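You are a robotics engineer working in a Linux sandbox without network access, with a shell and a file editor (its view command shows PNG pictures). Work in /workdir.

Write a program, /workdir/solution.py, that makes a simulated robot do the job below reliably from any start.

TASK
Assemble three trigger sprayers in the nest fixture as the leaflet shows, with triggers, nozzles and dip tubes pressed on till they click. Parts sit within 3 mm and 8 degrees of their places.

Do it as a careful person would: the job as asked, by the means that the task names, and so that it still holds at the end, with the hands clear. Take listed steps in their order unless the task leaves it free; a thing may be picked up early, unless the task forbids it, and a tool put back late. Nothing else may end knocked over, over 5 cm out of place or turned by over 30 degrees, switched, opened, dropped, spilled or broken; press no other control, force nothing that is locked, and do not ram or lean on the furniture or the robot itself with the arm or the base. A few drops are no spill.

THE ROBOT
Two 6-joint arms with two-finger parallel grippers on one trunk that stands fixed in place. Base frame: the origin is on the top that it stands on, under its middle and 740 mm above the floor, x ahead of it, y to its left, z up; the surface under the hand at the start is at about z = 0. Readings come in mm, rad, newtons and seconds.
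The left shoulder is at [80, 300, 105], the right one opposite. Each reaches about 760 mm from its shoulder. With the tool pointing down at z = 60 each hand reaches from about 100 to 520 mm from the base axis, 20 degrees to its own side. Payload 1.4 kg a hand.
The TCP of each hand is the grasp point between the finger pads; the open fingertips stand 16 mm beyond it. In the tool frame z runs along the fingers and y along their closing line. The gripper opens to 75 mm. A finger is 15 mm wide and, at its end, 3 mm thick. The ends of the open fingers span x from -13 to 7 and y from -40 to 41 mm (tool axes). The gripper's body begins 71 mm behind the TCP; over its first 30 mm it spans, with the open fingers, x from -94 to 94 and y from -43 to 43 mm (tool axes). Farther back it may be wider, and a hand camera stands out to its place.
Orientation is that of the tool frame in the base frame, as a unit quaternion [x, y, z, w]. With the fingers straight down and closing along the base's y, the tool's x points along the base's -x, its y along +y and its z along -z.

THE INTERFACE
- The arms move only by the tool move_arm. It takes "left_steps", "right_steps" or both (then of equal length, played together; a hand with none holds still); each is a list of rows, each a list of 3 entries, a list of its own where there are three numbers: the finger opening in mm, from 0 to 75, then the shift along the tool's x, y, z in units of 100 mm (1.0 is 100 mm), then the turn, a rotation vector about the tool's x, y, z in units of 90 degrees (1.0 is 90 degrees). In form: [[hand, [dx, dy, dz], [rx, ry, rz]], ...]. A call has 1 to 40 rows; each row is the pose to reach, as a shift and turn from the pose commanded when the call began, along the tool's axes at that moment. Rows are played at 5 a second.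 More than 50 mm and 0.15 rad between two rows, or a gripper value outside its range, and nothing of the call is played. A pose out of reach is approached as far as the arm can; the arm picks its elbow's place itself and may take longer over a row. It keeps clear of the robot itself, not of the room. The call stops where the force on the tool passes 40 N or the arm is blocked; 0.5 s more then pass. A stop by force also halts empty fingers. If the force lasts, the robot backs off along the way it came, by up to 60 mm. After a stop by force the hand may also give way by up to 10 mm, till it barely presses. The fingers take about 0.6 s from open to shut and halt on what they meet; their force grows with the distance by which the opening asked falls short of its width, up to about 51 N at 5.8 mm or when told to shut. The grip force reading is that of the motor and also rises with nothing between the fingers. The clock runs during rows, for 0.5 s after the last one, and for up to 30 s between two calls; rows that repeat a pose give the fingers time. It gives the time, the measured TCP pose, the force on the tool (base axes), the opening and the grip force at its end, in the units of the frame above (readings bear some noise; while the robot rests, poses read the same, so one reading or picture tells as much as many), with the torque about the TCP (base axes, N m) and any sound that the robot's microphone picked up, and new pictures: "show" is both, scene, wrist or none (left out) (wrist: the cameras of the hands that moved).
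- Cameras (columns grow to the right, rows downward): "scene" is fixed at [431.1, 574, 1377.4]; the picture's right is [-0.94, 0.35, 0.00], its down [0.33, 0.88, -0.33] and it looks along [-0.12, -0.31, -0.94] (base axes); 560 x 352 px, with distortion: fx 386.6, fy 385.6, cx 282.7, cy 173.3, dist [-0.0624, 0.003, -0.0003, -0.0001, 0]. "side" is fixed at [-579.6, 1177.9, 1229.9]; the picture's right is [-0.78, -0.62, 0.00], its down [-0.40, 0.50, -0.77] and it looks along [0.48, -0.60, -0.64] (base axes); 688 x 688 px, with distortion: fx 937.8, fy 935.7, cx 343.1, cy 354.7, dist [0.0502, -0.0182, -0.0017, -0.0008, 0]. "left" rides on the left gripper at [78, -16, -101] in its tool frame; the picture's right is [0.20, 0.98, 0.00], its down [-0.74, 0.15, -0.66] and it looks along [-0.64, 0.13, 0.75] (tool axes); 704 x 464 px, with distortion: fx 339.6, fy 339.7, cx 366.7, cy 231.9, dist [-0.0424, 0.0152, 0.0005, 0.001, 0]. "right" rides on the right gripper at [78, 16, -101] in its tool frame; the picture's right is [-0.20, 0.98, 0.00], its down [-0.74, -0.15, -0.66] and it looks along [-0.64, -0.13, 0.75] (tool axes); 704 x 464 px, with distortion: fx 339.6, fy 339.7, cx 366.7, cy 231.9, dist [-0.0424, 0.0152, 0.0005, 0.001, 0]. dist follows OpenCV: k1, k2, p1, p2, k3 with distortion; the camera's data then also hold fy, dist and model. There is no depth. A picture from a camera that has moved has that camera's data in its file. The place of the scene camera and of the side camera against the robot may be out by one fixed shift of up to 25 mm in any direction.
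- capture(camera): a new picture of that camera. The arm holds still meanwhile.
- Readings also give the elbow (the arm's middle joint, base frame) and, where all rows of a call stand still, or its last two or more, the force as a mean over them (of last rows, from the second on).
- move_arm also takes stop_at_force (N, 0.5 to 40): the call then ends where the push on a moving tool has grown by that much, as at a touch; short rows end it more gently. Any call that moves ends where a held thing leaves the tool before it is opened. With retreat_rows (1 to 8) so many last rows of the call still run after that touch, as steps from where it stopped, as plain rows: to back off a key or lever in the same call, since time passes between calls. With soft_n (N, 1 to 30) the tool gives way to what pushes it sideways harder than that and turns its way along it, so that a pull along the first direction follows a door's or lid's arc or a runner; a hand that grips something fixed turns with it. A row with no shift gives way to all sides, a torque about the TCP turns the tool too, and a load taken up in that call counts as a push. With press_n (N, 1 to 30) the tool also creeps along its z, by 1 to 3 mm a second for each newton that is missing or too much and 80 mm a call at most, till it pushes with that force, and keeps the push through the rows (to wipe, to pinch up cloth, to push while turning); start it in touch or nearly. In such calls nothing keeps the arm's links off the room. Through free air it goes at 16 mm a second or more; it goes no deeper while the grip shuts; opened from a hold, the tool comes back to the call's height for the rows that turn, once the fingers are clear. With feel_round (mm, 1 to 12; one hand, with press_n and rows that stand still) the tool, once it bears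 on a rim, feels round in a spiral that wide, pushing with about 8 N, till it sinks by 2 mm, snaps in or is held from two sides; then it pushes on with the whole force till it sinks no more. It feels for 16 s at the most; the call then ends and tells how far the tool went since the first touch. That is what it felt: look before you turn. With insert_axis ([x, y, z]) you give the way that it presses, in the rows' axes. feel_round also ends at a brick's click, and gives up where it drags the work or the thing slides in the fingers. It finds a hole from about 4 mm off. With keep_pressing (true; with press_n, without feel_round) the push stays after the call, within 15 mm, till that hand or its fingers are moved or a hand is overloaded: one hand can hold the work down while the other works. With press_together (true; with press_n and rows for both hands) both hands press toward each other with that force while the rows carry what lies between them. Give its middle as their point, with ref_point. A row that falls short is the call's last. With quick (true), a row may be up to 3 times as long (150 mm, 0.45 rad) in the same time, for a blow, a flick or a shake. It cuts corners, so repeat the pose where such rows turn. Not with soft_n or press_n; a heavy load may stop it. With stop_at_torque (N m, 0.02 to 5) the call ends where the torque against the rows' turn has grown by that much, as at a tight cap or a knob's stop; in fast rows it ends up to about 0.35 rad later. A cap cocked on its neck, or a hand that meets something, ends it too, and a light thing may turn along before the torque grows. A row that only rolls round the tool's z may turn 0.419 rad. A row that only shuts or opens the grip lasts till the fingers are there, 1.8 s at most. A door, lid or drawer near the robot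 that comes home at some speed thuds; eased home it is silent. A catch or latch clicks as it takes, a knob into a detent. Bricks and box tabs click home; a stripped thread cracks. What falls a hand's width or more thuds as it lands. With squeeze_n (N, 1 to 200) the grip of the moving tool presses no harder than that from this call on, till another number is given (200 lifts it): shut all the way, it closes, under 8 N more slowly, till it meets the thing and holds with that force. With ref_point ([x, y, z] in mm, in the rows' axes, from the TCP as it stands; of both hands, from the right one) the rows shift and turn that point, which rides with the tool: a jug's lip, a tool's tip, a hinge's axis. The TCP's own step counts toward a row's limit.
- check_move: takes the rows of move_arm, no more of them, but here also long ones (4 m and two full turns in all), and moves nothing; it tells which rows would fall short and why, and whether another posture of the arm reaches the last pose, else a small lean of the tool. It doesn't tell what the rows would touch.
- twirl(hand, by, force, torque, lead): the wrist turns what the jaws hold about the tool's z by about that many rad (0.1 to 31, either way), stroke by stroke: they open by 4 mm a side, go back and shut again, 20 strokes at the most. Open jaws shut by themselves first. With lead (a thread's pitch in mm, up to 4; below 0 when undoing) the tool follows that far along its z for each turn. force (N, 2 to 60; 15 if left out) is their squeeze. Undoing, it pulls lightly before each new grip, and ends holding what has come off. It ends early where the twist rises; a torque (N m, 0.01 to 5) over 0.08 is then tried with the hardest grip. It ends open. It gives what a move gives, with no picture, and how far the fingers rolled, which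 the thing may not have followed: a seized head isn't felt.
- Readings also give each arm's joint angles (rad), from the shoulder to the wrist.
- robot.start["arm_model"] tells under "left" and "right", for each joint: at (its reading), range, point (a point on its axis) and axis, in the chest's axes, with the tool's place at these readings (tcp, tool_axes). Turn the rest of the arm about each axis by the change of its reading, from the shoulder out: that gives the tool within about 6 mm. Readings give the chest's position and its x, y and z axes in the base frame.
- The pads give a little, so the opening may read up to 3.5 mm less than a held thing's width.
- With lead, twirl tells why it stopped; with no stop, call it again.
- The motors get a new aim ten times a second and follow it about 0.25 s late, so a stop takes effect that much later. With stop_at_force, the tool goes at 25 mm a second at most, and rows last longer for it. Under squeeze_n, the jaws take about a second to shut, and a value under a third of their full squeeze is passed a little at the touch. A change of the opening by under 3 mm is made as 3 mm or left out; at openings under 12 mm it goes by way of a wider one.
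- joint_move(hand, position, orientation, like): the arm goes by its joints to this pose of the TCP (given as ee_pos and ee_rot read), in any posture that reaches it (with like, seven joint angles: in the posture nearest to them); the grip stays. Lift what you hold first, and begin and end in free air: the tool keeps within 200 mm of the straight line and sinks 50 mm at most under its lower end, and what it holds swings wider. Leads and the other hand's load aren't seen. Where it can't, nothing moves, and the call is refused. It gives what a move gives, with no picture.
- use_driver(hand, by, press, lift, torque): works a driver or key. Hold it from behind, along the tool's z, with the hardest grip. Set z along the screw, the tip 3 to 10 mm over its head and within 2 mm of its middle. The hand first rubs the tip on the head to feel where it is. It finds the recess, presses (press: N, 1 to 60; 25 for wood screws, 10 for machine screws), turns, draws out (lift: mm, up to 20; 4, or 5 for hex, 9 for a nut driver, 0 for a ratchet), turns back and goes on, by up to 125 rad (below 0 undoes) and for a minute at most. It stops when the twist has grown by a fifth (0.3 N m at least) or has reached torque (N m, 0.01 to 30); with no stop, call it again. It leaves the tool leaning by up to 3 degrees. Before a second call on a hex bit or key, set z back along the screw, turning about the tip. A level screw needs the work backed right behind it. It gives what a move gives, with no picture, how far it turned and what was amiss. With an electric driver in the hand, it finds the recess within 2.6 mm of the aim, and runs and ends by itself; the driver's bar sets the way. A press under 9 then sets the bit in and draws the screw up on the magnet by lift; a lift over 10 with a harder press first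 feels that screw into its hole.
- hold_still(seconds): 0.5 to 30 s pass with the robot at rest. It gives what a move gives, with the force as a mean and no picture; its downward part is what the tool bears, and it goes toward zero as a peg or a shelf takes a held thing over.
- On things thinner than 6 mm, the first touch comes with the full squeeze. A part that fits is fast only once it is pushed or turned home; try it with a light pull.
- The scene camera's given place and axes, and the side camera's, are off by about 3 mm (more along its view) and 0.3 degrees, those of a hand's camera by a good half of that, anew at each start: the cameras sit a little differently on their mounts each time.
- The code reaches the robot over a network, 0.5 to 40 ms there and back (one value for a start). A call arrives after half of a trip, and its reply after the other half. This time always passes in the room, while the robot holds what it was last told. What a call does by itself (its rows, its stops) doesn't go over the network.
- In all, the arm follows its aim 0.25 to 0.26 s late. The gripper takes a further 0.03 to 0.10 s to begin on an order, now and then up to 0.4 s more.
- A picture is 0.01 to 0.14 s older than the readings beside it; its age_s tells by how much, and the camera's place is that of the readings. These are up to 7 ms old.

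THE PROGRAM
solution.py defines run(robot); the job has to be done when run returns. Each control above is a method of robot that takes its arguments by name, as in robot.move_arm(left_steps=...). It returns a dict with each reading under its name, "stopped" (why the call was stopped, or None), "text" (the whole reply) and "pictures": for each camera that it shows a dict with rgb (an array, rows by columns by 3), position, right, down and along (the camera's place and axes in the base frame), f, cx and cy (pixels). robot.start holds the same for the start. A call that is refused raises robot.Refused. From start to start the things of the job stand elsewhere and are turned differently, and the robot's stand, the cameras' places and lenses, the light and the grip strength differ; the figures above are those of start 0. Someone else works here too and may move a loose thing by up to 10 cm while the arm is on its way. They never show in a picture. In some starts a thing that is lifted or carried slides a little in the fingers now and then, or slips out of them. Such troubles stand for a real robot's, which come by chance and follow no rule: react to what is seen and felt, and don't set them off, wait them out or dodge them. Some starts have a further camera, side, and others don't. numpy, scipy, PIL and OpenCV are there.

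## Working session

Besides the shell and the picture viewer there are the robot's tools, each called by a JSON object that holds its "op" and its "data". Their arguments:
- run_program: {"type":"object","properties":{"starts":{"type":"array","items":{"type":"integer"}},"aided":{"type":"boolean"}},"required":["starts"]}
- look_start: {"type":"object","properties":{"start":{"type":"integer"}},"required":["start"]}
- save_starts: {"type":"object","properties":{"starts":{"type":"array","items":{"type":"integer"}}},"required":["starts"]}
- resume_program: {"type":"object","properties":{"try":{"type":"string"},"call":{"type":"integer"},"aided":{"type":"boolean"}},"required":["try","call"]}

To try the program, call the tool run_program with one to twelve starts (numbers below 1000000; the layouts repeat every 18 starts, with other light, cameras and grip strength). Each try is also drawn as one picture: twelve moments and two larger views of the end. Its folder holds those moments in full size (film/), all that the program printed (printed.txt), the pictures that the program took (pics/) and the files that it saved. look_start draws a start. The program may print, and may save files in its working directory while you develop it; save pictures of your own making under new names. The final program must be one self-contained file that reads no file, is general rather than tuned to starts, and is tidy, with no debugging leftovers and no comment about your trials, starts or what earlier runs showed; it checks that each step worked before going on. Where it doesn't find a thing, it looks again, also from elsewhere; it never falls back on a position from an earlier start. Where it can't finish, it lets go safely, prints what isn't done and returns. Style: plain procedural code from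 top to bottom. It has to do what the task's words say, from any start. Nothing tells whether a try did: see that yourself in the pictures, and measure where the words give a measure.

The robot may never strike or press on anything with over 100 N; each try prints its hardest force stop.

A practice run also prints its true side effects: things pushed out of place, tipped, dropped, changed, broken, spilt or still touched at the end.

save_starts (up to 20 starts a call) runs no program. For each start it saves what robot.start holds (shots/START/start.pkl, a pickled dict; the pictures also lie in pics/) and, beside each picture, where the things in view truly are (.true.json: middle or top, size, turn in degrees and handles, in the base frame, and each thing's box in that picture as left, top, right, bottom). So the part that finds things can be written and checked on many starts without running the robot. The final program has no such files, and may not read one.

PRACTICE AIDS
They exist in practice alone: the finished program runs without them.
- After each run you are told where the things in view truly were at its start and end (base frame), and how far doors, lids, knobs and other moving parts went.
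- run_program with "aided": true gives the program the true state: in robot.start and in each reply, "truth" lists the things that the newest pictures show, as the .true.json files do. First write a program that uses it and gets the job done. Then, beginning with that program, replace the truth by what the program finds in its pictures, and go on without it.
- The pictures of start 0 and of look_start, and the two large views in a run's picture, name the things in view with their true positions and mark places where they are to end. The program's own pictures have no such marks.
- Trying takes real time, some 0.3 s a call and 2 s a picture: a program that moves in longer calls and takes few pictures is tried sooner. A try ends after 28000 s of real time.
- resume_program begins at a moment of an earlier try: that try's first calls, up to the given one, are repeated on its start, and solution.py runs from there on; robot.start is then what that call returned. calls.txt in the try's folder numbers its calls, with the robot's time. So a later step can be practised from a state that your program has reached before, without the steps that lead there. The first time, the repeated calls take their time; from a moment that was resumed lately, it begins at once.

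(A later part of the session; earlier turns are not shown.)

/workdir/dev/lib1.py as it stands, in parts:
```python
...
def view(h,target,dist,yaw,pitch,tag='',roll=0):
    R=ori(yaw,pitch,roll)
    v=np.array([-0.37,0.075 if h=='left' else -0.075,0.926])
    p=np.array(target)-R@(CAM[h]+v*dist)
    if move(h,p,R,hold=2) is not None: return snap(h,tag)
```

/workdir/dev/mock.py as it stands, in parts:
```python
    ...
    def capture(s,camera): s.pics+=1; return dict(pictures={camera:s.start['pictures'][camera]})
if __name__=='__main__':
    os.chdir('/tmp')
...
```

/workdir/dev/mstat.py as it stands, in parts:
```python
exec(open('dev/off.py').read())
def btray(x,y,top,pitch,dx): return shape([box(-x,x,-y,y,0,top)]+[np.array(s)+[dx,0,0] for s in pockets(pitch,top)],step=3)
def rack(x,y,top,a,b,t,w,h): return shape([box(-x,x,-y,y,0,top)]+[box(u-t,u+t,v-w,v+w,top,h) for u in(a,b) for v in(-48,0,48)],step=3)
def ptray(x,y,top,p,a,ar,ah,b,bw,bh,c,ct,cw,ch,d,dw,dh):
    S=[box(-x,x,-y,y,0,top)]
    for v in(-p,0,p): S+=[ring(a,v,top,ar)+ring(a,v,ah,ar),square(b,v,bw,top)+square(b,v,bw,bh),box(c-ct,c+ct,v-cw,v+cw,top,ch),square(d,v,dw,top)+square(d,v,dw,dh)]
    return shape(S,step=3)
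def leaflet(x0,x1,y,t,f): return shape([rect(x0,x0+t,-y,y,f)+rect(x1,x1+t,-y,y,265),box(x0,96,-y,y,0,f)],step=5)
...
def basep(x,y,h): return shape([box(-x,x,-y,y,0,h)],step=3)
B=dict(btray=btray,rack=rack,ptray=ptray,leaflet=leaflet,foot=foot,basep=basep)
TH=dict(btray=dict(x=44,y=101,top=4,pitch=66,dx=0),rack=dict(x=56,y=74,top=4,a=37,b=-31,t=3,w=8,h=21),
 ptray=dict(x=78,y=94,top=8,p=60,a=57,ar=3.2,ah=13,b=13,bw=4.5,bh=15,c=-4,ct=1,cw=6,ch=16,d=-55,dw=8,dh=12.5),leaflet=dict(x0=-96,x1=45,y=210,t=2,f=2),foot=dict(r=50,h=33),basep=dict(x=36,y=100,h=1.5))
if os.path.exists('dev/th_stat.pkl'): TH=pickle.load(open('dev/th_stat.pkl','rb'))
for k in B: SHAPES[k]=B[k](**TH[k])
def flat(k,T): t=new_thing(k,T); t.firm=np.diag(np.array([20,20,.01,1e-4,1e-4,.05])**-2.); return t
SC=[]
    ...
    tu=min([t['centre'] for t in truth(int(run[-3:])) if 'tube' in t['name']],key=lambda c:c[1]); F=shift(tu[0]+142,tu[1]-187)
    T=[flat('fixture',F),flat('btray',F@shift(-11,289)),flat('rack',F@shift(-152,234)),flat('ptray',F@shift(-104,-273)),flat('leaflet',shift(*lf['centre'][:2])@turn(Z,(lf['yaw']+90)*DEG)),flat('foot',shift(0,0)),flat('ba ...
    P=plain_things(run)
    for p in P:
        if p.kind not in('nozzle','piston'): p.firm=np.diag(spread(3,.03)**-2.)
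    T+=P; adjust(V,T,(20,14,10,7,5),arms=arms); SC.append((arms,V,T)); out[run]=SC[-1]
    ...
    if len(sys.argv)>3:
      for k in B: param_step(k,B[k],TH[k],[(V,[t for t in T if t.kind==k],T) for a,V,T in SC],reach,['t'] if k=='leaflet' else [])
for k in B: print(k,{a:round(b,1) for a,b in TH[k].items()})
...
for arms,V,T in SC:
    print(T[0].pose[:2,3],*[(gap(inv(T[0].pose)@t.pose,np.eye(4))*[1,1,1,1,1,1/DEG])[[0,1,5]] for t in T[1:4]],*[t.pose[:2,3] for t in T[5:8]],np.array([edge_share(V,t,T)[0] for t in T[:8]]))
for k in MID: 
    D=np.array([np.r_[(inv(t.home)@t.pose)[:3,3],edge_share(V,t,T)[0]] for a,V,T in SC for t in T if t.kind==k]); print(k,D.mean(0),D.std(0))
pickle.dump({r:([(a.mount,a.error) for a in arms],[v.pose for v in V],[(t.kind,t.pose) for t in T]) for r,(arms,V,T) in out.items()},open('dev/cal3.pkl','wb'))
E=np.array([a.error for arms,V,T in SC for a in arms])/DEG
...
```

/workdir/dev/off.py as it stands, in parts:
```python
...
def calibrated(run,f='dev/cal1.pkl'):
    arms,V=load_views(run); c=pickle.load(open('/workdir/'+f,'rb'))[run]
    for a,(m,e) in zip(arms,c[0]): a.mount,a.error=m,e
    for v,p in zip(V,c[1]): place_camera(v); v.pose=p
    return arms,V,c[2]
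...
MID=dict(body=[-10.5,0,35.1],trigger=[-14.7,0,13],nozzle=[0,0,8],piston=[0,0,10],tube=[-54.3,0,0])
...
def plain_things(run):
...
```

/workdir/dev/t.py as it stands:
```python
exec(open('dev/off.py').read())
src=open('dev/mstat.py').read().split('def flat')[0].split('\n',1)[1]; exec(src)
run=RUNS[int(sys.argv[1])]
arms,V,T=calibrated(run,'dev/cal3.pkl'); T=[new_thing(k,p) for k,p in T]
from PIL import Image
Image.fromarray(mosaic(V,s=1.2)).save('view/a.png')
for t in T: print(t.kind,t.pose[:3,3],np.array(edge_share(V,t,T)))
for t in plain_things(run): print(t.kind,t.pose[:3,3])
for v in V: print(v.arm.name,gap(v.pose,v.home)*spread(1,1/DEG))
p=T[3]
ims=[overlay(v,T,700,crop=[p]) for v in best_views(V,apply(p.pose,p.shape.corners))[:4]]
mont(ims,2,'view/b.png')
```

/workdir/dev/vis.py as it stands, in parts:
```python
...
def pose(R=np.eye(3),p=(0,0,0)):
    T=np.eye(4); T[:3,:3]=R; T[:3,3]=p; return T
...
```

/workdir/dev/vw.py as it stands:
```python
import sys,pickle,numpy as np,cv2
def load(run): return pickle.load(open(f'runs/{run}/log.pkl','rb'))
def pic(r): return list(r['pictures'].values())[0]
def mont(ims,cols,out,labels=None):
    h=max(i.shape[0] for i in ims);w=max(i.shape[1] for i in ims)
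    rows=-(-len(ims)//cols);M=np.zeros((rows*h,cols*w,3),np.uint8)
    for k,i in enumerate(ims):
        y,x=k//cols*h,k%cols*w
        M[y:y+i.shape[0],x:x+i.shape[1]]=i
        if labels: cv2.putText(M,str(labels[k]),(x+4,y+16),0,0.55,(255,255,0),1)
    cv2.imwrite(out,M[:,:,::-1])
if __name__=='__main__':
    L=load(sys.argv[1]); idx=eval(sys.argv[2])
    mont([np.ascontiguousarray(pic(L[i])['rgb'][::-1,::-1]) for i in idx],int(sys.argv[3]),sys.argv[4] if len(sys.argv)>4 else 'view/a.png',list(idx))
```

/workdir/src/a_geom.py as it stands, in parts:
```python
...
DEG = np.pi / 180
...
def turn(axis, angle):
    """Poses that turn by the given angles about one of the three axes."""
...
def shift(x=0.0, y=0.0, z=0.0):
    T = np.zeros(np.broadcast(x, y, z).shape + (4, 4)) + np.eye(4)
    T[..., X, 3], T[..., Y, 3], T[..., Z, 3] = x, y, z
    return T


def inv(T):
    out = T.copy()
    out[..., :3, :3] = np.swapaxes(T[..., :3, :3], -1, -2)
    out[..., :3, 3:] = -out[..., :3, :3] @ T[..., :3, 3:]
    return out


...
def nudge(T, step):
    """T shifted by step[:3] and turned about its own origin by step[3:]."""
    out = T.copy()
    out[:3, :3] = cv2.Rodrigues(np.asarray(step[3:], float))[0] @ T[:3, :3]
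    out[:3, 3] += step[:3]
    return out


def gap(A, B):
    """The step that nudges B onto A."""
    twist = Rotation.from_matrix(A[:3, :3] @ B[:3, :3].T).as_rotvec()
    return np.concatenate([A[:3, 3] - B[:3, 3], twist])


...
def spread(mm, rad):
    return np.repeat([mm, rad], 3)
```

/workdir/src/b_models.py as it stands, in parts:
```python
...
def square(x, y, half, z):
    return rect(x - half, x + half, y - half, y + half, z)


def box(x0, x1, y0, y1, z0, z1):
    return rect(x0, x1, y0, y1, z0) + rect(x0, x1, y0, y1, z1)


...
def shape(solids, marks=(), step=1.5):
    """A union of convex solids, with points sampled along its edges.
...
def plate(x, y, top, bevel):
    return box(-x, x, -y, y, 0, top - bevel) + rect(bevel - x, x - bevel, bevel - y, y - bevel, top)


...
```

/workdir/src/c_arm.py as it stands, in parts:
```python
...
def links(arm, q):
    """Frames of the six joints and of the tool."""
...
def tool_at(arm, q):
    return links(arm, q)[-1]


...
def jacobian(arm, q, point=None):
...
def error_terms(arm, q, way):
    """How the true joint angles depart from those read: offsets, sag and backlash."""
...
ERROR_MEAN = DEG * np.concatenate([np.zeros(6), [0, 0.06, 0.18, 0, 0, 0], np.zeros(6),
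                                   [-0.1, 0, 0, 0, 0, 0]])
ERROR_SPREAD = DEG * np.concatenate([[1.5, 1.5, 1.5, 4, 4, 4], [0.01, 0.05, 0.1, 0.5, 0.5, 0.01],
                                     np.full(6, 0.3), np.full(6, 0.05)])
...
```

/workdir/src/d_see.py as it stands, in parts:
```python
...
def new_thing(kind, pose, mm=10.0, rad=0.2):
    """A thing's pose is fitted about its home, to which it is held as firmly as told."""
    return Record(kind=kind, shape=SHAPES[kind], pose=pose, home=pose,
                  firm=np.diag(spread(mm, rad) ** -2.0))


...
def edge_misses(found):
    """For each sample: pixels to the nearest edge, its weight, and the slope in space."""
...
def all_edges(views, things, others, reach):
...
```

View /workdir/view/a.png

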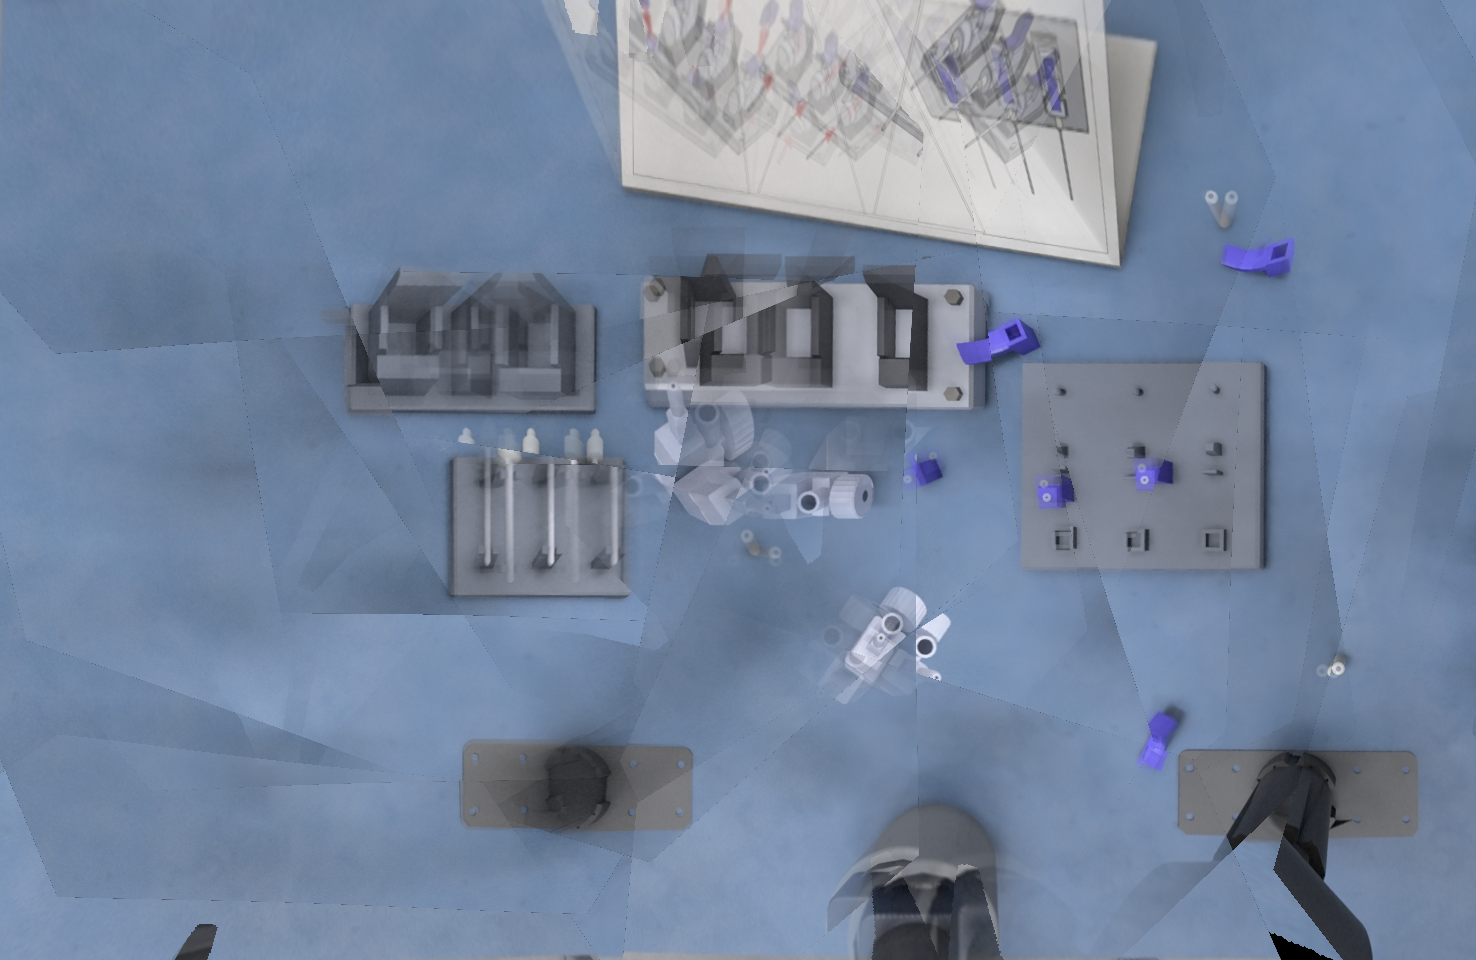

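View /workdir/view/b.png

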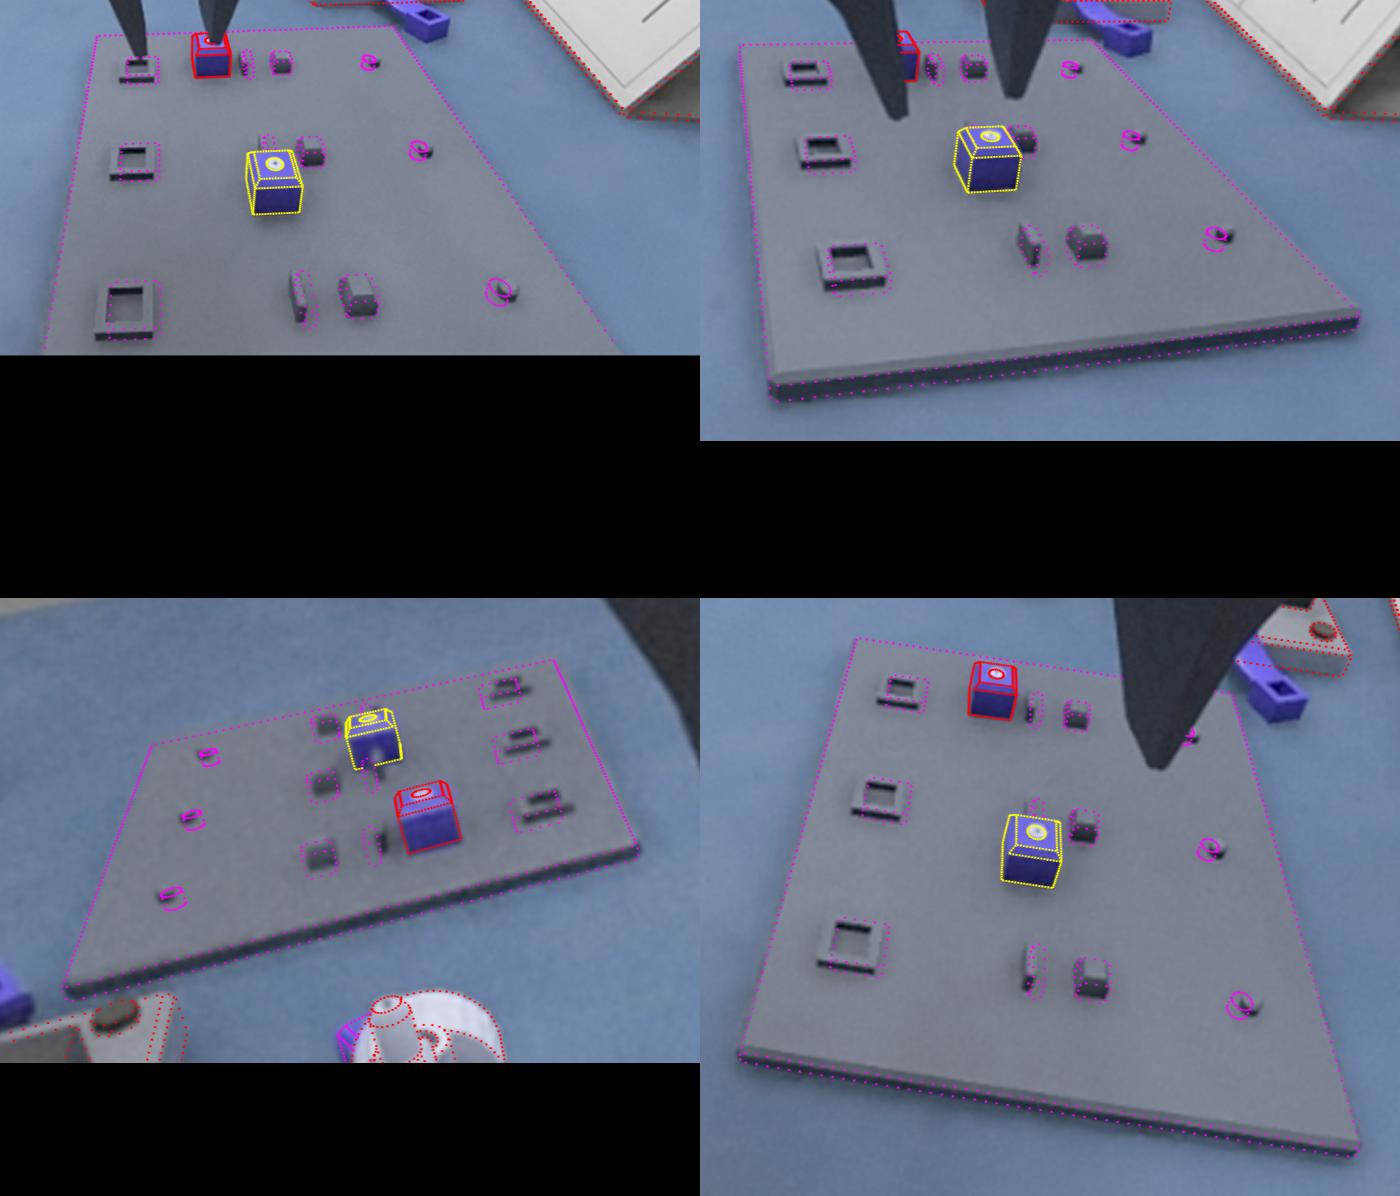

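```bash
cd /workdir && python3 - <<'E'
s=open('dev/mstat.py').read()
s=s.replace("def btray(x,y,top,pitch,dx): return shape([box(-x,x,-y,y,0,top)]","def btray(x,y,top,pitch,dx,bev): return shape([plate(x,y,top,bev)]")
s=s.replace("def rack(x,y,top,a,b,t,w,h): return shape([box(-x,x,-y,y,0,top)]","def rack(x,y,top,a,b,t,w,h,bev): return shape([plate(x,y,top,bev)]")
s=s.replace("d,dw,dh):\n    S=[box(-x,x,-y,y,0,top)]","d,dw,dh,bev):\n    S=[plate(x,y,top,bev)]")
s=s.replace("    return shape(S,step=3)","    return shape(S,[(square(d,v,5.2,dh),(0,0,1),0) for v in(-p,0,p)],step=3)")
s=s.replace("btray=dict(x=44,y=101,top=4,pitch=66,dx=0),rack=dict(x=56,y=74,top=4,a=37,b=-31,t=3,w=8,h=21)","btray=dict(x=44,y=102.3,top=4,pitch=66.2,dx=1.6,bev=1),rack=dict(x=57.4,y=74,top=4,a=35,b=-34,t=2.7,w=7.8,h=21,bev=1)")
s=s.replace("ptray=dict(x=78,y=94,top=8,p=60,a=57,ar=3.2,ah=13,b=13,bw=4.5,bh=15,c=-4,ct=1,cw=6,ch=16,d=-55,dw=8,dh=12.5)","ptray=dict(x=84,y=100,top=8,p=62,a=59,ar=2.5,ah=13,b=12,bw=4.5,bh=15,c=-5.5,ct=1.2,cw=6.5,ch=16,d=-58.5,dw=8,dh=12.5,bev=1.5)")
s=s.replace(",flat('leaflet',shift(*lf['centre'][:2])@turn(Z,(lf['yaw']+90)*DEG)),flat('foot',shift(0,0)),flat('basep',shift(60,300)),flat('basep',shift(60,-300))]","]")
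s=s.replace("shift(-104,-273)","shift(-96,-274)").replace(",leaflet=leaflet,foot=foot,basep=basep)",")").replace("*[t.pose[:2,3] for t in T[5:8]],","").replace("T[:8]","T[:4]")
s=s.replace("['t'] if k=='leaflet' else []","['top'] if k=='ptray' else []")
s=s.replace("        if p.kind not in('nozzle','piston'): p.firm=np.diag(spread(3,.03)**-2.)","        p.firm=np.diag(spread(3,.03)**-2.)")
s=s.replace("print(k,D.mean(0),D.std(0))","print(k,np.median(D,0),1.5*np.median(abs(D-np.median(D,0)),0))")
open('dev/mstat.py','w').write(s)
E
rm dev/th_stat.pkl; export OMP_NUM_THREADS=1; time python3 dev/mstat.py "0,1,3,5,6" "3.5,3.5,3,3,3,2.5,2.5,2,2,2,2" fit; rm view/*; python3 dev/t.py 3 >/dev/null
```

```text
btray {'x': 44.1, 'y': 102.8, 'top': 3.6, 'pitch': 66.3, 'dx': 1.8, 'bev': 0.0}
rack {'x': 57.4, 'y': 74.3, 'top': 3.9, 'a': 34.9, 'b': -34.2, 't': 2.7, 'w': 7.8, 'h': 20.3, 'bev': 0.0}
ptray {'x': 84.6, 'y': 99.9, 'top': 8, 'p': 62.0, 'a': 60.2, 'ar': 3.0, 'ah': 11.7, 'b': 12.4, 'bw': 4.6, 'bh': 16.6, 'c': -6.5, 'ct': 1.3, 'cw': 5.7, 'ch': 16.2, 'd': -59.5, 'dw': 8.6, 'dh': 12.1, 'bev': 1.8}
[416.14 206.7 ] [-10.58 289.7   -0.3 ] [-150.78  235.57   -0.41] [ -96.41 -275.65    0.14] [0.77 0.53 0.65 0.62]
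[379.2  147.56] [-11.43 289.55   0.08] [-152.02  234.48    0.02] [ -98.04 -274.9    -0.33] [0.79 0.59 0.69 0.67]
[432.73  95.28] [-11.39 289.31  -0.01] [-151.27  234.61   -0.09] [ -97.1  -276.22   -0.08] [0.76 0.59 0.69 0.69]
[431.59 151.22] [-11.17 290.12  -0.04] [-151.08  234.74   -0.19] [ -96.47 -276.78    0.18] [0.79 0.59 0.69 0.6 ]
[427.58  90.87] [-11.3  289.65  -0.06] [-151.65  234.19    0.02] [ -97.3  -275.79   -0.1 ] [0.74 0.52 0.61 0.62]
body [-0.14 -0.58 -1.16  0.62] [5.93 7.71 1.76 0.04]
trigger [ 2.86 -1.13 -2.34  0.76] [6.27 5.36 6.09 0.04]
nozzle [ 0.74  2.78 -0.37  0.74] [4.51 3.36 1.18 0.05]
piston [-2.03 -0.89 -0.96  0.73] [5.38 7.84 1.63 0.02]
tube [ 3.32 -3.19 -0.93  0.62] [1.92 4.99 0.32 0.04]
[[ 0.18  0.11 -1.   -0.01  0.27 -0.99]
 [ 0.    0.04  0.14  0.63  0.3   0.  ]
 [-0.05 -0.03 -0.14 -0.01 -0.29  0.02]
 [-0.11 -0.03  0.   -0.05 -0.07 -0.03]]
[[1.07 0.27 0.72 1.27 1.49 2.89]
 [0.   0.04 0.08 0.25 0.19 0.  ]
 [0.18 0.09 0.25 0.15 0.13 0.08]
 [0.03 0.04 0.04 0.03 0.04 0.03]]
[array([0.51, 0.61, 0.51, 0.14, 0.16, 0.11]), array([0.28, 0.23, 0.31, 0.1 , 0.09, 0.11]), array([0.35, 0.45, 0.29, 0.09, 0.08, 0.07]), array([0.53, 0.54, 0.62, 0.2 , 0.23, 0.09]), array([0.48, 0.66, 0.92, 0.2 , 0.2 , 0.14]), array([0.27, 0.23, 0.21, 0.11, 0.08, 0.06])]
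real	1m36.256s
user	1m35.104s
sys	0m1.104s
```

```bash
cd /workdir && cat > dev/lin.py <<'E'
"""collect linearised pair information"""
exec(open('dev/off.py').read())
exec(open('dev/mstat.py').read().split('def flat')[0].split('\n',1)[1])
OUT=[]
for run in pickle.load(open('dev/cal3.pkl','rb')):
    arms,V,T=calibrated(run,'dev/cal3.pkl'); T=[new_thing(k,p) for k,p in T]; P=plain_things(run)
    pairs=[]
    for f in all_edges(V,T,T,2):
        m,w,g,Q=edge_misses(f); w=w/(1+(m/.8)**2)**2
        if w.sum()<.25*f.span.sum(): continue
        J=np.hstack([g,np.cross(Q-f.thing.pose[:3,3],g),-g,-np.cross(Q-f.view.pose[:3,3],g),((Q-f.thing.pose[:3,3])*g).sum(1,keepdims=True),((f.spots-f.view.centre)*f.across).sum(1,keepdims=True),m[:,None]*(w>1e-4)[:,None]])
        pairs.append(([id(v) for v in V].index(id(f.view)),[id(t) for t in T].index(id(f.thing)),J.T@(J*w[:,None]),w.sum()))
    OUT.append(dict(run=run,arms=[vars(a) for a in arms],V=[dict(side=v.arm.side,q=v.q,terms=v.terms,pose=v.pose) for v in V],T=[(t.kind,t.pose,h) for t,h in zip(T,[None]*4+[p.pose for p in P])],pairs=pairs))
pickle.dump(OUT,open('dev/lin.pkl','wb'))
E
export OMP_NUM_THREADS=1; python3 dev/mstat.py "range(9)" "3.5,3,2.5,2,2" | head -20; python3 dev/lin.py
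cat > dev/lin2.py <<'E'
exec(open('dev/off.py').read())
D=pickle.load(open('dev/lin.pkl','rb'))
K=['fixture','btray','rack','ptray','body','trigger','nozzle','piston','tube']
def solve(neff=30,px=.25,jn=np.full(6,.0012),link=0.,twist=0.,mount=(0,0),focal=0.,base=(0,0),truth=.4,scale=.02,sp=ERROR_SPREAD,mean=ERROR_MEAN,extra=(.15,.0005),show=False):
    ng=len(K); HH=np.eye(ng)/scale**2; bb=np.zeros(ng); cc=0; ld=-np.linalg.slogdet(HH)[1]; keep=[]
    for S in D:
        arms=[Record(**a) for a in S['arms']]; nv,nt=len(S['V']),len(S['T']); ne=24+36+6+1
        n=ng+6*nv+6*nt+2*ne; H=np.zeros((n+1,n+1))
        def add(c,J,r,C):
            nonlocal ld
            A=np.column_stack([J,r]); c=np.r_[c,n]; H[np.ix_(c,c)]+=A.T@np.linalg.solve(C,A); ld+=np.linalg.slogdet(C)[1]
        sv=lambda i:ng+6*i+np.arange(6); sa=lambda a:ng+6*(nv+nt)+ne*a+np.arange(ne)
        for i,a in enumerate(arms):
            s=np.r_[sp,spread(*base),np.tile(spread(link,twist),5),spread(*mount),focal]+1e-7
            add(sa(i),np.eye(ne),np.r_[a.error-mean,np.zeros(ne-24)],np.diag(s**2))
        VJ=[]
        for i,v in enumerate(S['V']):
            k=int(v['side']<0); a=arms[k]; q=v['q']+v['terms']@a.error; home=tool_at(a,q)@a.mount; J=jacobian(a,q,home[:3,3]); F=links(a,q)
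            def adj(Fr):
                R=Fr[:3,:3]; A=np.zeros((6,6)); A[:3,:3]=A[3:,3:]=R; A[:3,3:]=np.cross(R.T,home[:3,3]-Fr[:3,3]).T; return A
            JJ=np.hstack([J@v['terms'],adj(shift(60,300*a.side))]+[adj(f) for f in F[:5]]+[adj(home),np.zeros((6,1))])
            VJ.append((np.r_[sv(i),sa(k)],np.hstack([np.eye(6),-JJ]),gap(v['pose'],home),J))
            add(*VJ[-1][:3],J@np.diag(jn**2)@J.T+np.diag(spread(*extra)**2))
        TJ=[]
        for j,(kind,p,h) in enumerate(S['T']):
            if h is None:
                g=gap(p,np.eye(4)); g[[0,1,5]]=0; add(sv(nv+j),np.eye(6),g,np.diag(np.array([50,50,.02,1e-4,1e-4,.1])**2))
            else:
                m=shift(*MID[kind]); g=gap(p@m,h@m); A=np.eye(6); r=(p@m-p)[:3,3]; A[:3,3:]=np.cross(np.eye(3),r).T
                t=truth if kind in('nozzle','piston') else 3*truth
                add(sv(nv+j),A,g,np.diag(np.array([t,t,.15 if kind in('nozzle','piston') else 1,.02,.02,.03])**2)); TJ.append((kind,sv(nv+j),A,g,h))
        for i,j,M,w in S['pairs']:
            c=np.r_[sv(nv+j),sv(i),K.index(S['T'][j][0]),sa(int(S['V'][i]['side']<0))[-1],n]
            H[np.ix_(c,c)]+=M/px**2*neff/(neff+w)
        l=slice(ng,n); g=np.r_[np.arange(ng),n]; Kk=np.linalg.solve(H[l,l],H[l][:,g]); R=H[np.ix_(g,g)]-H[g][:,l]@Kk
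        ld+=np.linalg.slogdet(H[l,l])[1]; HH+=R[:-1,:-1]; bb+=R[:-1,-1]; cc+=R[-1,-1]; keep.append((Kk,VJ,TJ,arms))
    x=-np.linalg.solve(HH,bb); chi=cc+bb@x; ld+=np.linalg.slogdet(HH)[1]
    if show:
        print(dict(zip(K,(x*100).round(2)))); VR=[];TR=[];E=[]
        for Kk,VJ,TJ,arms in keep:
            y=np.r_[x,-Kk@np.r_[x,1]]
            VR+=[np.r_[(A@y[c]+g)*spread(1,1/DEG),np.linalg.solve(J,A@y[c]+g)/DEG] for c,A,g,J in VJ]; TR+=[(k,h[:3,:3].T@(A@y[c]+g)[:3]) for k,c,A,g,h in TJ]
            E+=[np.r_[(a.error+e[:24])/DEG,e[24:-1]*np.tile(spread(1,1/DEG),7),e[-1:].repeat(6)*100] for a,e in zip(arms,y[-2*ne:].reshape(2,-1))]
        print('view rms',np.sqrt(np.mean(np.square(VR),0)))
        for k in K[4:]: A=np.array([r for kk,r in TR if kk==k]); print(k,A.mean(0),A.std(0))
        print(np.hstack([np.mean(E,0).reshape(-1,6),np.std(E,0).reshape(-1,6)]))
    return round(chi),round(chi+ld)
if __name__=='__main__':
    print(solve(show=True))
    for kw in [dict(link=.3),dict(link=1),dict(twist=.002),dict(mount=(.5,0)),dict(mount=(0,.003)),dict(focal=.003),dict(base=(1,0)),dict(base=(0,.003)),dict(jn=np.full(6,.0007)),dict(jn=np.full(6,.002)),dict(extra=(.3,.001))]: print(kw,solve(**kw))
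E
time python3 dev/lin2.py
```

```text
btray {'x': 44.1, 'y': 102.8, 'top': 3.6, 'pitch': 66.3, 'dx': 1.8, 'bev': 0.0}
rack {'x': 57.4, 'y': 74.3, 'top': 3.9, 'a': 34.9, 'b': -34.2, 't': 2.7, 'w': 7.8, 'h': 20.3, 'bev': 0.0}
ptray {'x': 84.6, 'y': 99.9, 'top': 8, 'p': 62.0, 'a': 60.2, 'ar': 3.0, 'ah': 11.7, 'b': 12.4, 'bw': 4.6, 'bh': 16.6, 'c': -6.5, 'ct': 1.3, 'cw': 5.7, 'ch': 16.2, 'd': -59.5, 'dw': 8.6, 'dh': 12.1, 'bev': 1.8}
[416.17 206.7 ] [-10.54 289.65  -0.31] [-150.76  235.62   -0.4 ] [ -96.37 -275.65    0.14] [0.77 0.54 0.65 0.62]
[379.23 147.51] [-11.43 289.56   0.09] [-152.01  234.49    0.01] [ -98.04 -274.89   -0.33] [0.79 0.59 0.7  0.67]
[423.77 307.31] [-11.34 289.4   -0.08] [-151.13  235.09   -0.34] [ -97.27 -275.28    0.12] [0.72 0.54 0.64 0.62]
[432.65  95.43] [-11.39 289.29  -0.  ] [-151.31  234.59   -0.08] [ -97.08 -276.22   -0.08] [0.75 0.59 0.69 0.69]
[368.37 107.15] [-10.11 289.24  -0.43] [-152.65  237.27   -0.65] [ -97.01 -275.48    0.03] [0.52 0.35 0.37 0.59]
[431.8  151.48] [-11.16 289.99  -0.04] [-151.25  235.1    -0.17] [ -96.48 -276.79    0.18] [0.79 0.59 0.72 0.6 ]
[427.55  90.83] [-11.28 289.66  -0.06] [-151.63  234.18    0.01] [ -97.29 -275.76   -0.1 ] [0.74 0.52 0.61 0.62]
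[321.52 109.64] [-10.93 288.82  -0.  ] [-151.2   235.05   -0.16] [ -97.   -275.86   -0.08] [0.78 0.52 0.6  0.67]
[414.83 200.79] [-11.14 289.97   0.05] [-151.51  234.74   -0.07] [ -97.44 -275.15   -0.03] [0.77 0.57 0.6  0.66]
body [-1.93 -2.09 -0.9   0.6 ] [6.53 8.48 1.73 0.06]
trigger [-1.09 -0.5   1.5   0.77] [7.4  7.18 3.83 0.05]
nozzle [ 0.34  1.25 -0.11  0.74] [5.   3.96 1.43 0.04]
piston [-0.36 -1.08 -1.01  0.72] [5.04 8.14 1.29 0.07]
tube [-5.12  0.46 -1.    0.6 ] [10.01  6.32  0.63  0.12]
[[ 0.28  0.07 -0.91  0.42  0.53 -0.83]
 [ 0.    0.05  0.16  0.59  0.24  0.  ]
 [-0.04 -0.03 -0.09 -0.05 -0.24 -0.  ]
{'fixture': np.float64(0.08), 'btray': np.float64(0.61), 'rack': np.float64(0.32), 'ptray': np.float64(0.0), 'body': np.float64(-0.44), 'trigger': np.float64(0.78), 'nozzle': np.float64(0.97), 'piston': np.float64(-1.1), 'tube': np.float64(-0.06)}
view rms [0.72 0.74 0.52 0.18 0.18 0.18 0.12 0.14 0.15 0.15 0.16 0.2 ]
body [-1.3  -1.22 -1.17] [2.75 6.16 1.57]
trigger [-0.42 -0.44 -0.42] [3.33 3.38 2.49]
nozzle [ 0.1   0.7  -0.23] [2.57 2.43 0.78]
piston [ 0.42 -0.04 -0.66] [2.84 2.81 0.7 ]
tube [-0.71 -0.22 -0.05] [4.31 2.22 0.76]
[[ 0.27  0.06 -0.94  0.35  0.56 -0.81  0.92  0.51  0.57  1.58  1.27  2.36]
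 [ 0.    0.05  0.15  0.63  0.19  0.    0.    0.05  0.11  0.59  0.26  0.  ]
 [-0.05 -0.01  0.11  0.05 -0.19 -0.04  0.39  0.2   0.49  0.29  0.21  0.24]
 [-0.11 -0.02 -0.02 -0.04 -0.09 -0.03  0.04  0.06  0.05  0.05  0.07  0.06]
 [ 0.    0.    0.   -0.   -0.    0.    0.    0.    0.    0.    0.    0.  ]
 [ 0.    0.    0.   -0.    0.    0.    0.    0.    0.    0.    0.    0.  ]
 [ 0.    0.    0.   -0.    0.   -0.    0.    0.    0.    0.    0.    0.  ]
 [-0.    0.    0.   -0.   -0.    0.    0.    0.    0.    0.    0.    0.  ]
 [-0.    0.   -0.   -0.    0.    0.    0.    0.    0.    0.    0.    0.  ]
 [-0.    0.   -0.    0.   -0.   -0.    0.    0.    0.    0.    0.    0.  ]
 [ 0.   -0.   -0.   -0.   -0.   -0.    0.    0.    0.    0.    0.    0.  ]
 [-0.   -0.   -0.   -0.   -0.   -0.    0.    0.    0.    0.    0.    0.  ]]
(60644, 72225)
{'link': 0.3} (59595, 71252)
{'link': 1} (58965, 70795)
{'twist': 0.002} (59901, 71595)
{'mount': (0.5, 0)} (59575, 71262)
{'mount': (0, 0.003)} (59510, 71240)
{'focal': 0.003} (60132, 71784)
{'base': (1, 0)} (49510, 61187)
{'base': (0, 0.003)} (56569, 68257)
{'jn': array([0., 0., 0., 0., 0., 0.])} (65659, 76555)
{'jn': array([0., 0., 0., 0., 0., 0.])} (56200, 68634)
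{'extra': (0.3, 0.001)} (57572, 69562)
real	0m3.307s
user	0m3.236s
sys	0m0.068s
```

```bash
cd /workdir && cat > dev/t2.py <<'E'
__name__='x'
exec(open('dev/lin2.py').read())
del D[4]
B=dict(base=(4,0))
print(solve(show=True,**B))
for kw in [dict(link=.3),dict(link=1),dict(twist=.002),dict(mount=(.5,0)),dict(mount=(0,.003)),dict(focal=.003),dict(base=(4,.003)),dict(jn=np.full(6,.0007)),dict(jn=np.full(6,.002)),dict(extra=(.3,.001))]: print(kw,solve(**{**B,**kw}))
E
time python3 dev/t2.py
```

```text
{'fixture': np.float64(-0.08), 'btray': np.float64(0.46), 'rack': np.float64(0.12), 'ptray': np.float64(-0.15), 'body': np.float64(-0.63), 'trigger': np.float64(0.63), 'nozzle': np.float64(0.85), 'piston': np.float64(-1.28), 'tube': np.float64(-0.18)}
view rms [0.36 0.38 0.48 0.14 0.13 0.09 0.08 0.07 0.08 0.08 0.13 0.07]
body [-0.6  -0.28 -1.14] [0.47 0.75 1.57]
trigger [-0.32 -0.11 -0.53] [0.83 0.53 1.21]
nozzle [-0.01  0.09 -0.21] [0.36 0.32 0.79]
piston [ 0.16  0.   -0.65] [0.59 0.35 0.79]
tube [ 0.96 -0.46 -0.19] [2.55 0.77 0.62]
[[ 0.12  0.06 -0.9   0.29  0.47 -0.86  0.45  0.21  0.68  1.68  1.24  2.53]
 [ 0.    0.04  0.15  0.66  0.24  0.    0.    0.03  0.09  0.26  0.19  0.  ]
 [-0.   -0.04 -0.13 -0.07 -0.24  0.02  0.06  0.13  0.13  0.16  0.14  0.05]
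 [-0.11 -0.02 -0.01 -0.04 -0.06 -0.03  0.02  0.03  0.02  0.02  0.05  0.02]
 [ 0.16  1.64 -0.37 -0.   -0.    0.    7.64  1.9   1.29  0.    0.    0.  ]
 [-0.    0.   -0.   -0.    0.    0.    0.    0.    0.    0.    0.    0.  ]
 [ 0.    0.   -0.   -0.    0.   -0.    0.    0.    0.    0.    0.    0.  ]
 [-0.    0.   -0.   -0.   -0.   -0.    0.    0.    0.    0.    0.    0.  ]
 [-0.    0.   -0.   -0.    0.    0.    0.    0.    0.    0.    0.    0.  ]
 [-0.    0.   -0.    0.    0.   -0.    0.    0.    0.    0.    0.    0.  ]
 [ 0.    0.   -0.   -0.   -0.   -0.    0.    0.    0.    0.    0.    0.  ]
 [-0.   -0.   -0.   -0.   -0.   -0.    0.    0.    0.    0.    0.    0.  ]]
(44609, 55380)
{'link': 0.3} (44468, 55302)
{'link': 1} (44330, 55313)
{'twist': 0.002} (44433, 55304)
{'mount': (0.5, 0)} (44422, 55284)
{'mount': (0, 0.003)} (44404, 55306)
{'focal': 0.003} (44550, 55384)
{'base': (4, 0.003)} (43445, 54300)
{'jn': array([0., 0., 0., 0., 0., 0.])} (46641, 56783)
{'jn': array([0., 0., 0., 0., 0., 0.])} (43365, 54915)
{'extra': (0.3, 0.001)} (43947, 55086)
real	0m2.605s
user	0m4.923s
sys	0m0.040s
```

```bash
cd /workdir && sed -i 's/        print(np.hstack(\[np.mean(E,0)/        if show>1: print(np.array(E)[:,np.r_[:6,24:30]])\n&/' dev/lin2.py && cat > dev/t2.py <<'E'
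__name__='x'
exec(open('dev/lin2.py').read())
del D[4]
B=dict(base=(10,.01))
print(solve(show=2,**B))
for kw in [dict(link=.3),dict(link=1),dict(twist=.002),dict(mount=(.5,0)),dict(mount=(0,.003)),dict(focal=.003),dict(jn=np.full(6,.0007)),dict(jn=np.full(6,.002)),dict(extra=(.3,.001))]: print(kw,solve(**{**B,**kw}))
for n in range(18):
    s=pickle.load(open(f'shots/{n}/start.pkl','rb')); print(s['chest position'],s['chest axes'],s['left_elbow'],s['right_elbow'])
E
time python3 dev/t2.py
```

```text
{'fixture': np.float64(-0.04), 'btray': np.float64(0.5), 'rack': np.float64(0.17), 'ptray': np.float64(-0.11), 'body': np.float64(-0.6), 'trigger': np.float64(0.67), 'nozzle': np.float64(0.89), 'piston': np.float64(-1.26), 'tube': np.float64(-0.16)}
view rms [0.29 0.3  0.26 0.06 0.07 0.08 0.07 0.05 0.05 0.07 0.05 0.06]
body [-0.6  -0.24 -1.17] [0.55 0.74 1.48]
trigger [-0.34 -0.11 -0.55] [0.8  0.51 1.12]
nozzle [-0.01  0.08 -0.24] [0.37 0.32 0.75]
piston [ 0.15  0.01 -0.66] [0.57 0.33 0.74]
tube [ 0.97 -0.31 -0.24] [2.56 0.77 0.62]
[[ 0.35  0.21 -0.19  2.68  1.19 -0.88 12.98 -1.31 -1.1  -0.12 -0.23 -0.05]
 [ 0.47 -0.12 -0.03 -0.32  1.36 -1.9   1.16  1.76  0.93 -0.18 -0.39  0.07]
 [-0.77  0.11 -0.45 -1.   -2.42  1.6  -2.9   2.97  1.03  0.01 -0.18  0.11]
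 [-0.8   0.28 -1.18  0.62 -2.24  1.45  0.79 -1.94 -0.29 -0.41 -0.58 -0.12]
 [ 0.27  0.14 -0.76  0.5   1.12  0.63  4.01 -0.34  1.6  -0.08 -0.23 -0.04]
 [ 0.2   0.61 -1.56 -1.64  0.35 -3.04 -8.81  2.22 -1.35 -0.13 -0.64  0.03]
 [ 0.14  0.45 -0.93 -1.65  0.06 -3.19 -7.06 -0.52 -0.43 -0.19 -0.58 -0.02]
 [-0.27 -0.05 -1.25 -0.01 -0.6  -2.72 -0.4   1.23  0.07 -0.18 -0.29 -0.04]
 [ 0.67  0.18 -1.54 -0.38  2.04  0.18 -3.95 -0.52 -2.14 -0.16 -0.18 -0.1 ]
 [ 0.45  0.86 -1.57 -1.47  1.59 -4.77 -5.56  4.46  0.31  0.04 -0.78  0.07]
 [-0.04 -0.24 -1.09 -0.61 -0.56  4.83 -4.76  3.67 -1.61  0.02 -0.06  0.01]
 [ 0.27 -0.02 -1.27  1.88  1.26 -4.88  6.43  4.42 -1.51 -0.03 -0.14  0.04]
 [ 0.27  0.25 -0.48  3.02  0.97 -1.82 12.41 -1.6  -3.3  -0.05 -0.27 -0.04]
 [ 0.44  0.53 -1.5  -1.51  1.25 -0.88 -6.25  1.57 -0.09 -0.02 -0.64  0.06]
 [-0.14  0.03 -0.9   3.09 -0.49  1.36 13.01  1.58 -2.82  0.09 -0.35  0.02]
 [ 0.17 -0.03 -0.45  2.23  0.19  0.47 11.56 -1.17 -2.17 -0.38 -0.6   0.02]]
[[ 0.11  0.2  -0.95  0.34  0.32 -0.85  0.41  0.28  0.49  1.67  1.27  2.51]
 [ 0.    0.04  0.15  0.66  0.4   0.    0.    0.02  0.05  0.26  0.09  0.  ]
 [-0.02 -0.05 -0.1  -0.06 -0.36  0.01  0.06  0.08  0.14  0.15  0.08  0.05]
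 [-0.11 -0.03 -0.01 -0.04 -0.05 -0.03  0.02  0.02  0.02  0.02  0.03  0.02]
 [ 1.42  1.03 -0.81 -0.11 -0.38  0.    7.49  2.08  1.38  0.14  0.21  0.06]
 [-0.    0.   -0.   -0.    0.    0.    0.    0.    0.    0.    0.    0.  ]
 [ 0.    0.   -0.   -0.    0.    0.    0.    0.    0.    0.    0.    0.  ]
 [-0.    0.   -0.    0.   -0.    0.    0.    0.    0.    0.    0.    0.  ]
 [ 0.    0.   -0.   -0.    0.    0.    0.    0.    0.    0.    0.    0.  ]
 [ 0.    0.   -0.    0.    0.   -0.    0.    0.    0.    0.    0.    0.  ]
 [-0.    0.   -0.   -0.   -0.   -0.    0.    0.    0.    0.    0.    0.  ]
 [ 0.    0.    0.    0.    0.    0.    0.    0.    0.    0.    0.    0.  ]]
(43289, 54307)
{'link': 0.3} (43199, 54277)
{'link': 1} (43119, 54344)
{'twist': 0.002} (43202, 54317)
{'mount': (0.5, 0)} (43176, 54283)
{'mount': (0, 0.003)} (43178, 54322)
{'focal': 0.003} (43244, 54325)
{'jn': array([0., 0., 0., 0., 0., 0.])} (44064, 54475)
{'jn': array([0., 0., 0., 0., 0., 0.])} (42756, 54527)
{'extra': (0.3, 0.001)} (42933, 54309)
[0.1, -0.0, 104.9] [[1.0, 0.0, 0.0], [0.0, 1.0, 0.0], [0.0, 0.0, 1.0]] [191.0, 299.0, 345.0] [191.1, -299.1, 344.1]
[-0.0, 0.0, 104.9] [[1.0, 0.0, 0.0], [0.0, 1.0, 0.0], [0.0, 0.0, 1.0]] [190.1, 299.2, 345.1] [191.0, -299.2, 345.0]
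[-0.1, -0.1, 105.2] [[1.0, 0.0, 0.0], [0.0, 1.0, 0.0], [0.0, 0.0, 1.0]] [189.8, 298.9, 344.9] [191.0, -300.1, 345.3]
[0.1, 0.0, 105.0] [[1.0, 0.0, 0.0], [0.0, 1.0, 0.0], [0.0, 0.0, 1.0]] [189.9, 299.0, 345.0] [191.0, -299.1, 345.0]
[0.1, -0.2, 104.9] [[1.0, 0.0, 0.0], [0.0, 1.0, 0.0], [0.0, 0.0, 1.0]] [191.0, 299.1, 345.0] [191.2, -299.1, 344.9]
[-0.0, 0.1, 105.1] [[1.0, 0.0, 0.0], [0.0, 1.0, 0.0], [0.0, 0.0, 1.0]] [191.0, 298.8, 344.7] [191.0, -300.0, 344.9]
[-0.0, 0.0, 104.9] [[1.0, 0.0, 0.0], [0.0, 1.0, 0.0], [0.0, 0.0, 1.0]] [191.1, 299.1, 343.9] [191.0, -298.8, 345.1]
[0.1, -0.1, 105.1] [[1.0, 0.0, 0.0], [0.0, 1.0, 0.0], [0.0, 0.0, 1.0]] [191.1, 299.1, 344.9] [191.0, -299.0, 344.9]
[0.0, 0.1, 104.8] [[1.0, 0.0, 0.0], [0.0, 1.0, 0.0], [0.0, 0.0, 1.0]] [190.0, 298.8, 344.9] [191.1, -299.0, 343.9]
[-0.0, -0.0, 104.9] [[1.0, 0.0, 0.0], [0.0, 1.0, 0.0], [0.0, 0.0, 1.0]] [190.1, 299.0, 345.0] [191.0, -300.0, 345.0]
[-0.0, 0.0, 105.0] [[1.0, 0.0, 0.0], [0.0, 1.0, 0.0], [0.0, 0.0, 1.0]] [190.9, 298.9, 345.0] [191.2, -299.1, 344.9]
[0.0, -0.1, 105.0] [[1.0, 0.0, 0.0], [0.0, 1.0, 0.0], [0.0, 0.0, 1.0]] [191.0, 299.0, 344.7] [190.9, -298.8, 345.0]
[0.1, -0.1, 105.0] [[1.0, 0.0, 0.0], [0.0, 1.0, 0.0], [0.0, 0.0, 1.0]] [188.9, 299.2, 345.1] [191.1, -299.0, 345.0]
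[-0.1, 0.0, 104.9] [[1.0, 0.0, 0.0], [0.0, 1.0, 0.0], [0.0, 0.0, 1.0]] [189.9, 299.0, 344.9] [191.0, -298.9, 345.1]
[0.0, 0.1, 105.1] [[1.0, 0.0, 0.0], [0.0, 1.0, 0.0], [0.0, 0.0, 1.0]] [191.1, 299.0, 345.0] [191.2, -299.0, 345.2]
[-0.0, 0.1, 105.1] [[1.0, 0.0, 0.0], [0.0, 1.0, 0.0], [0.0, 0.0, 1.0]] [189.9, 298.8, 345.0] [191.0, -299.0, 345.1]
[0.0, -0.0, 105.1] [[1.0, 0.0, 0.0], [0.0, 1.0, 0.0], [0.0, 0.0, 1.0]] [189.9, 299.1, 345.0] [191.1, -299.0, 344.9]
[-0.1, -0.0, 105.0] [[1.0, 0.0, 0.0], [0.0, 1.0, 0.0], [0.0, 0.0, 1.0]] [190.0, 298.9, 344.9] [191.1, -300.1, 345.1]
real	0m2.506s
user	0m4.677s
sys	0m0.080s
```

```bash
cd /workdir && sed -i 's/    return round(chi),round(chi+ld)/    if show: solve.E=np.array(E)\n&/' dev/lin2.py && cat > dev/t2.py <<'E'
__name__='x'
exec(open('dev/lin2.py').read())
del D[4]
import io,contextlib
with contextlib.redirect_stdout(io.StringIO()): solve(show=2,base=(10,.01))
q0=np.array([0.003,0.435,1.272,1.429,1.56,0.0])
for i,e in enumerate(solve.E):
    a=Record(side=1-2*(i%2)); q=q0+error_terms(a,q0,np.zeros(6))@e[:24]*DEG
    B=shift(60,300*a.side); T=nudge(B,e[24:30]*spread(1,DEG))@inv(B)@tool_at(a,q)
    print(gap(T,tool_at(a,q0))*spread(1,1/DEG),e[24:30],(q-q0)/DEG)
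E
time python3 dev/t2.py
```

```text
[-1.51  0.91 -0.49  1.08  3.38 -1.31] [12.98 -1.31 -1.1  -0.12 -0.23 -0.05] [ 0.35  0.18  0.62  2.81  1.2  -0.88]
[ 0.75 -0.02  0.31 -1.57 -0.13  2.43] [ 1.16  1.76  0.93 -0.18 -0.39  0.07] [ 0.47  0.31  0.28 -0.32  1.36 -1.9 ]
[ 0.96 -0.05 -0.75 -2.42 -0.72  2.44] [-2.9   2.97  1.03  0.01 -0.18  0.11] [-0.77  0.36  0.1  -1.04 -2.42  1.6 ]
[-1.61  1.16  0.6   1.84  0.57 -2.37] [ 0.79 -1.94 -0.29 -0.41 -0.58 -0.12] [-0.8   0.8  -0.33  0.66 -2.24  1.45]
[ 0.44  0.82 -0.13  1.06  1.    0.32] [ 4.01 -0.34  1.6  -0.08 -0.23 -0.04] [0.27 0.43 0.3  0.5  1.13 0.63]
[ 1.05  0.61 -0.11 -0.57 -2.45  3.27] [-8.81  2.22 -1.35 -0.13 -0.64  0.03] [ 0.2   0.9  -0.97 -1.71  0.36 -3.04]
[ 0.17  1.56 -0.8  -0.06 -1.98 -3.35] [-7.06 -0.52 -0.43 -0.19 -0.58 -0.02] [ 0.14  0.62 -0.23 -1.75  0.07 -3.19]
[ 1.05 -0.59  0.29  0.4  -0.28  2.41] [-0.4   1.23  0.07 -0.18 -0.29 -0.04] [-0.27  0.53 -0.41 -0.06 -0.59 -2.72]
[-0.14  1.   -0.99  1.87 -0.83 -0.56] [-3.95 -0.52 -2.14 -0.16 -0.18 -0.1 ] [ 0.67  0.41 -0.7  -0.33  2.04  0.18]
[ 2.67 -0.76 -0.35 -1.65 -1.76  5.25] [-5.56  4.46  0.31  0.04 -0.78  0.07] [ 0.45  1.31 -0.8  -1.48  1.59 -4.77]
[-0.41 -1.41  0.22 -0.62 -1.13  4.87] [-4.76  3.67 -1.61  0.02 -0.06  0.01] [-0.04 -0.06 -0.41 -0.68 -0.56  4.83]
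[ 0.39 -1.16  0.64 -1.26  1.59  5.2 ] [ 6.43  4.42 -1.51 -0.03 -0.14  0.04] [ 0.27  0.34 -0.47  1.87  1.26 -4.88]
[-0.4   1.   -1.63  0.91  3.18 -2.16] [12.41 -1.6  -3.3  -0.05 -0.27 -0.04] [ 0.27  0.48 -0.04  3.02  0.98 -1.82]
[ 1.42  0.38 -0.57 -1.29 -1.8   1.35] [-6.25  1.57 -0.09 -0.02 -0.64  0.06] [ 0.44  0.98 -0.6  -1.53  1.26 -0.88]
[-0.22 -0.14 -0.85 -0.36  3.11  1.53] [13.01  1.58 -2.82  0.09 -0.35  0.02] [-0.14  0.4   0.12  2.92 -0.48  1.36]
[ 0.83  0.59  0.88 -0.6   2.03 -0.28] [11.56 -1.17 -2.17 -0.38 -0.6   0.02] [0.17 0.34 0.09 2.2  0.19 0.47]
real	0m0.657s
user	0m1.072s
sys	0m0.036s
```

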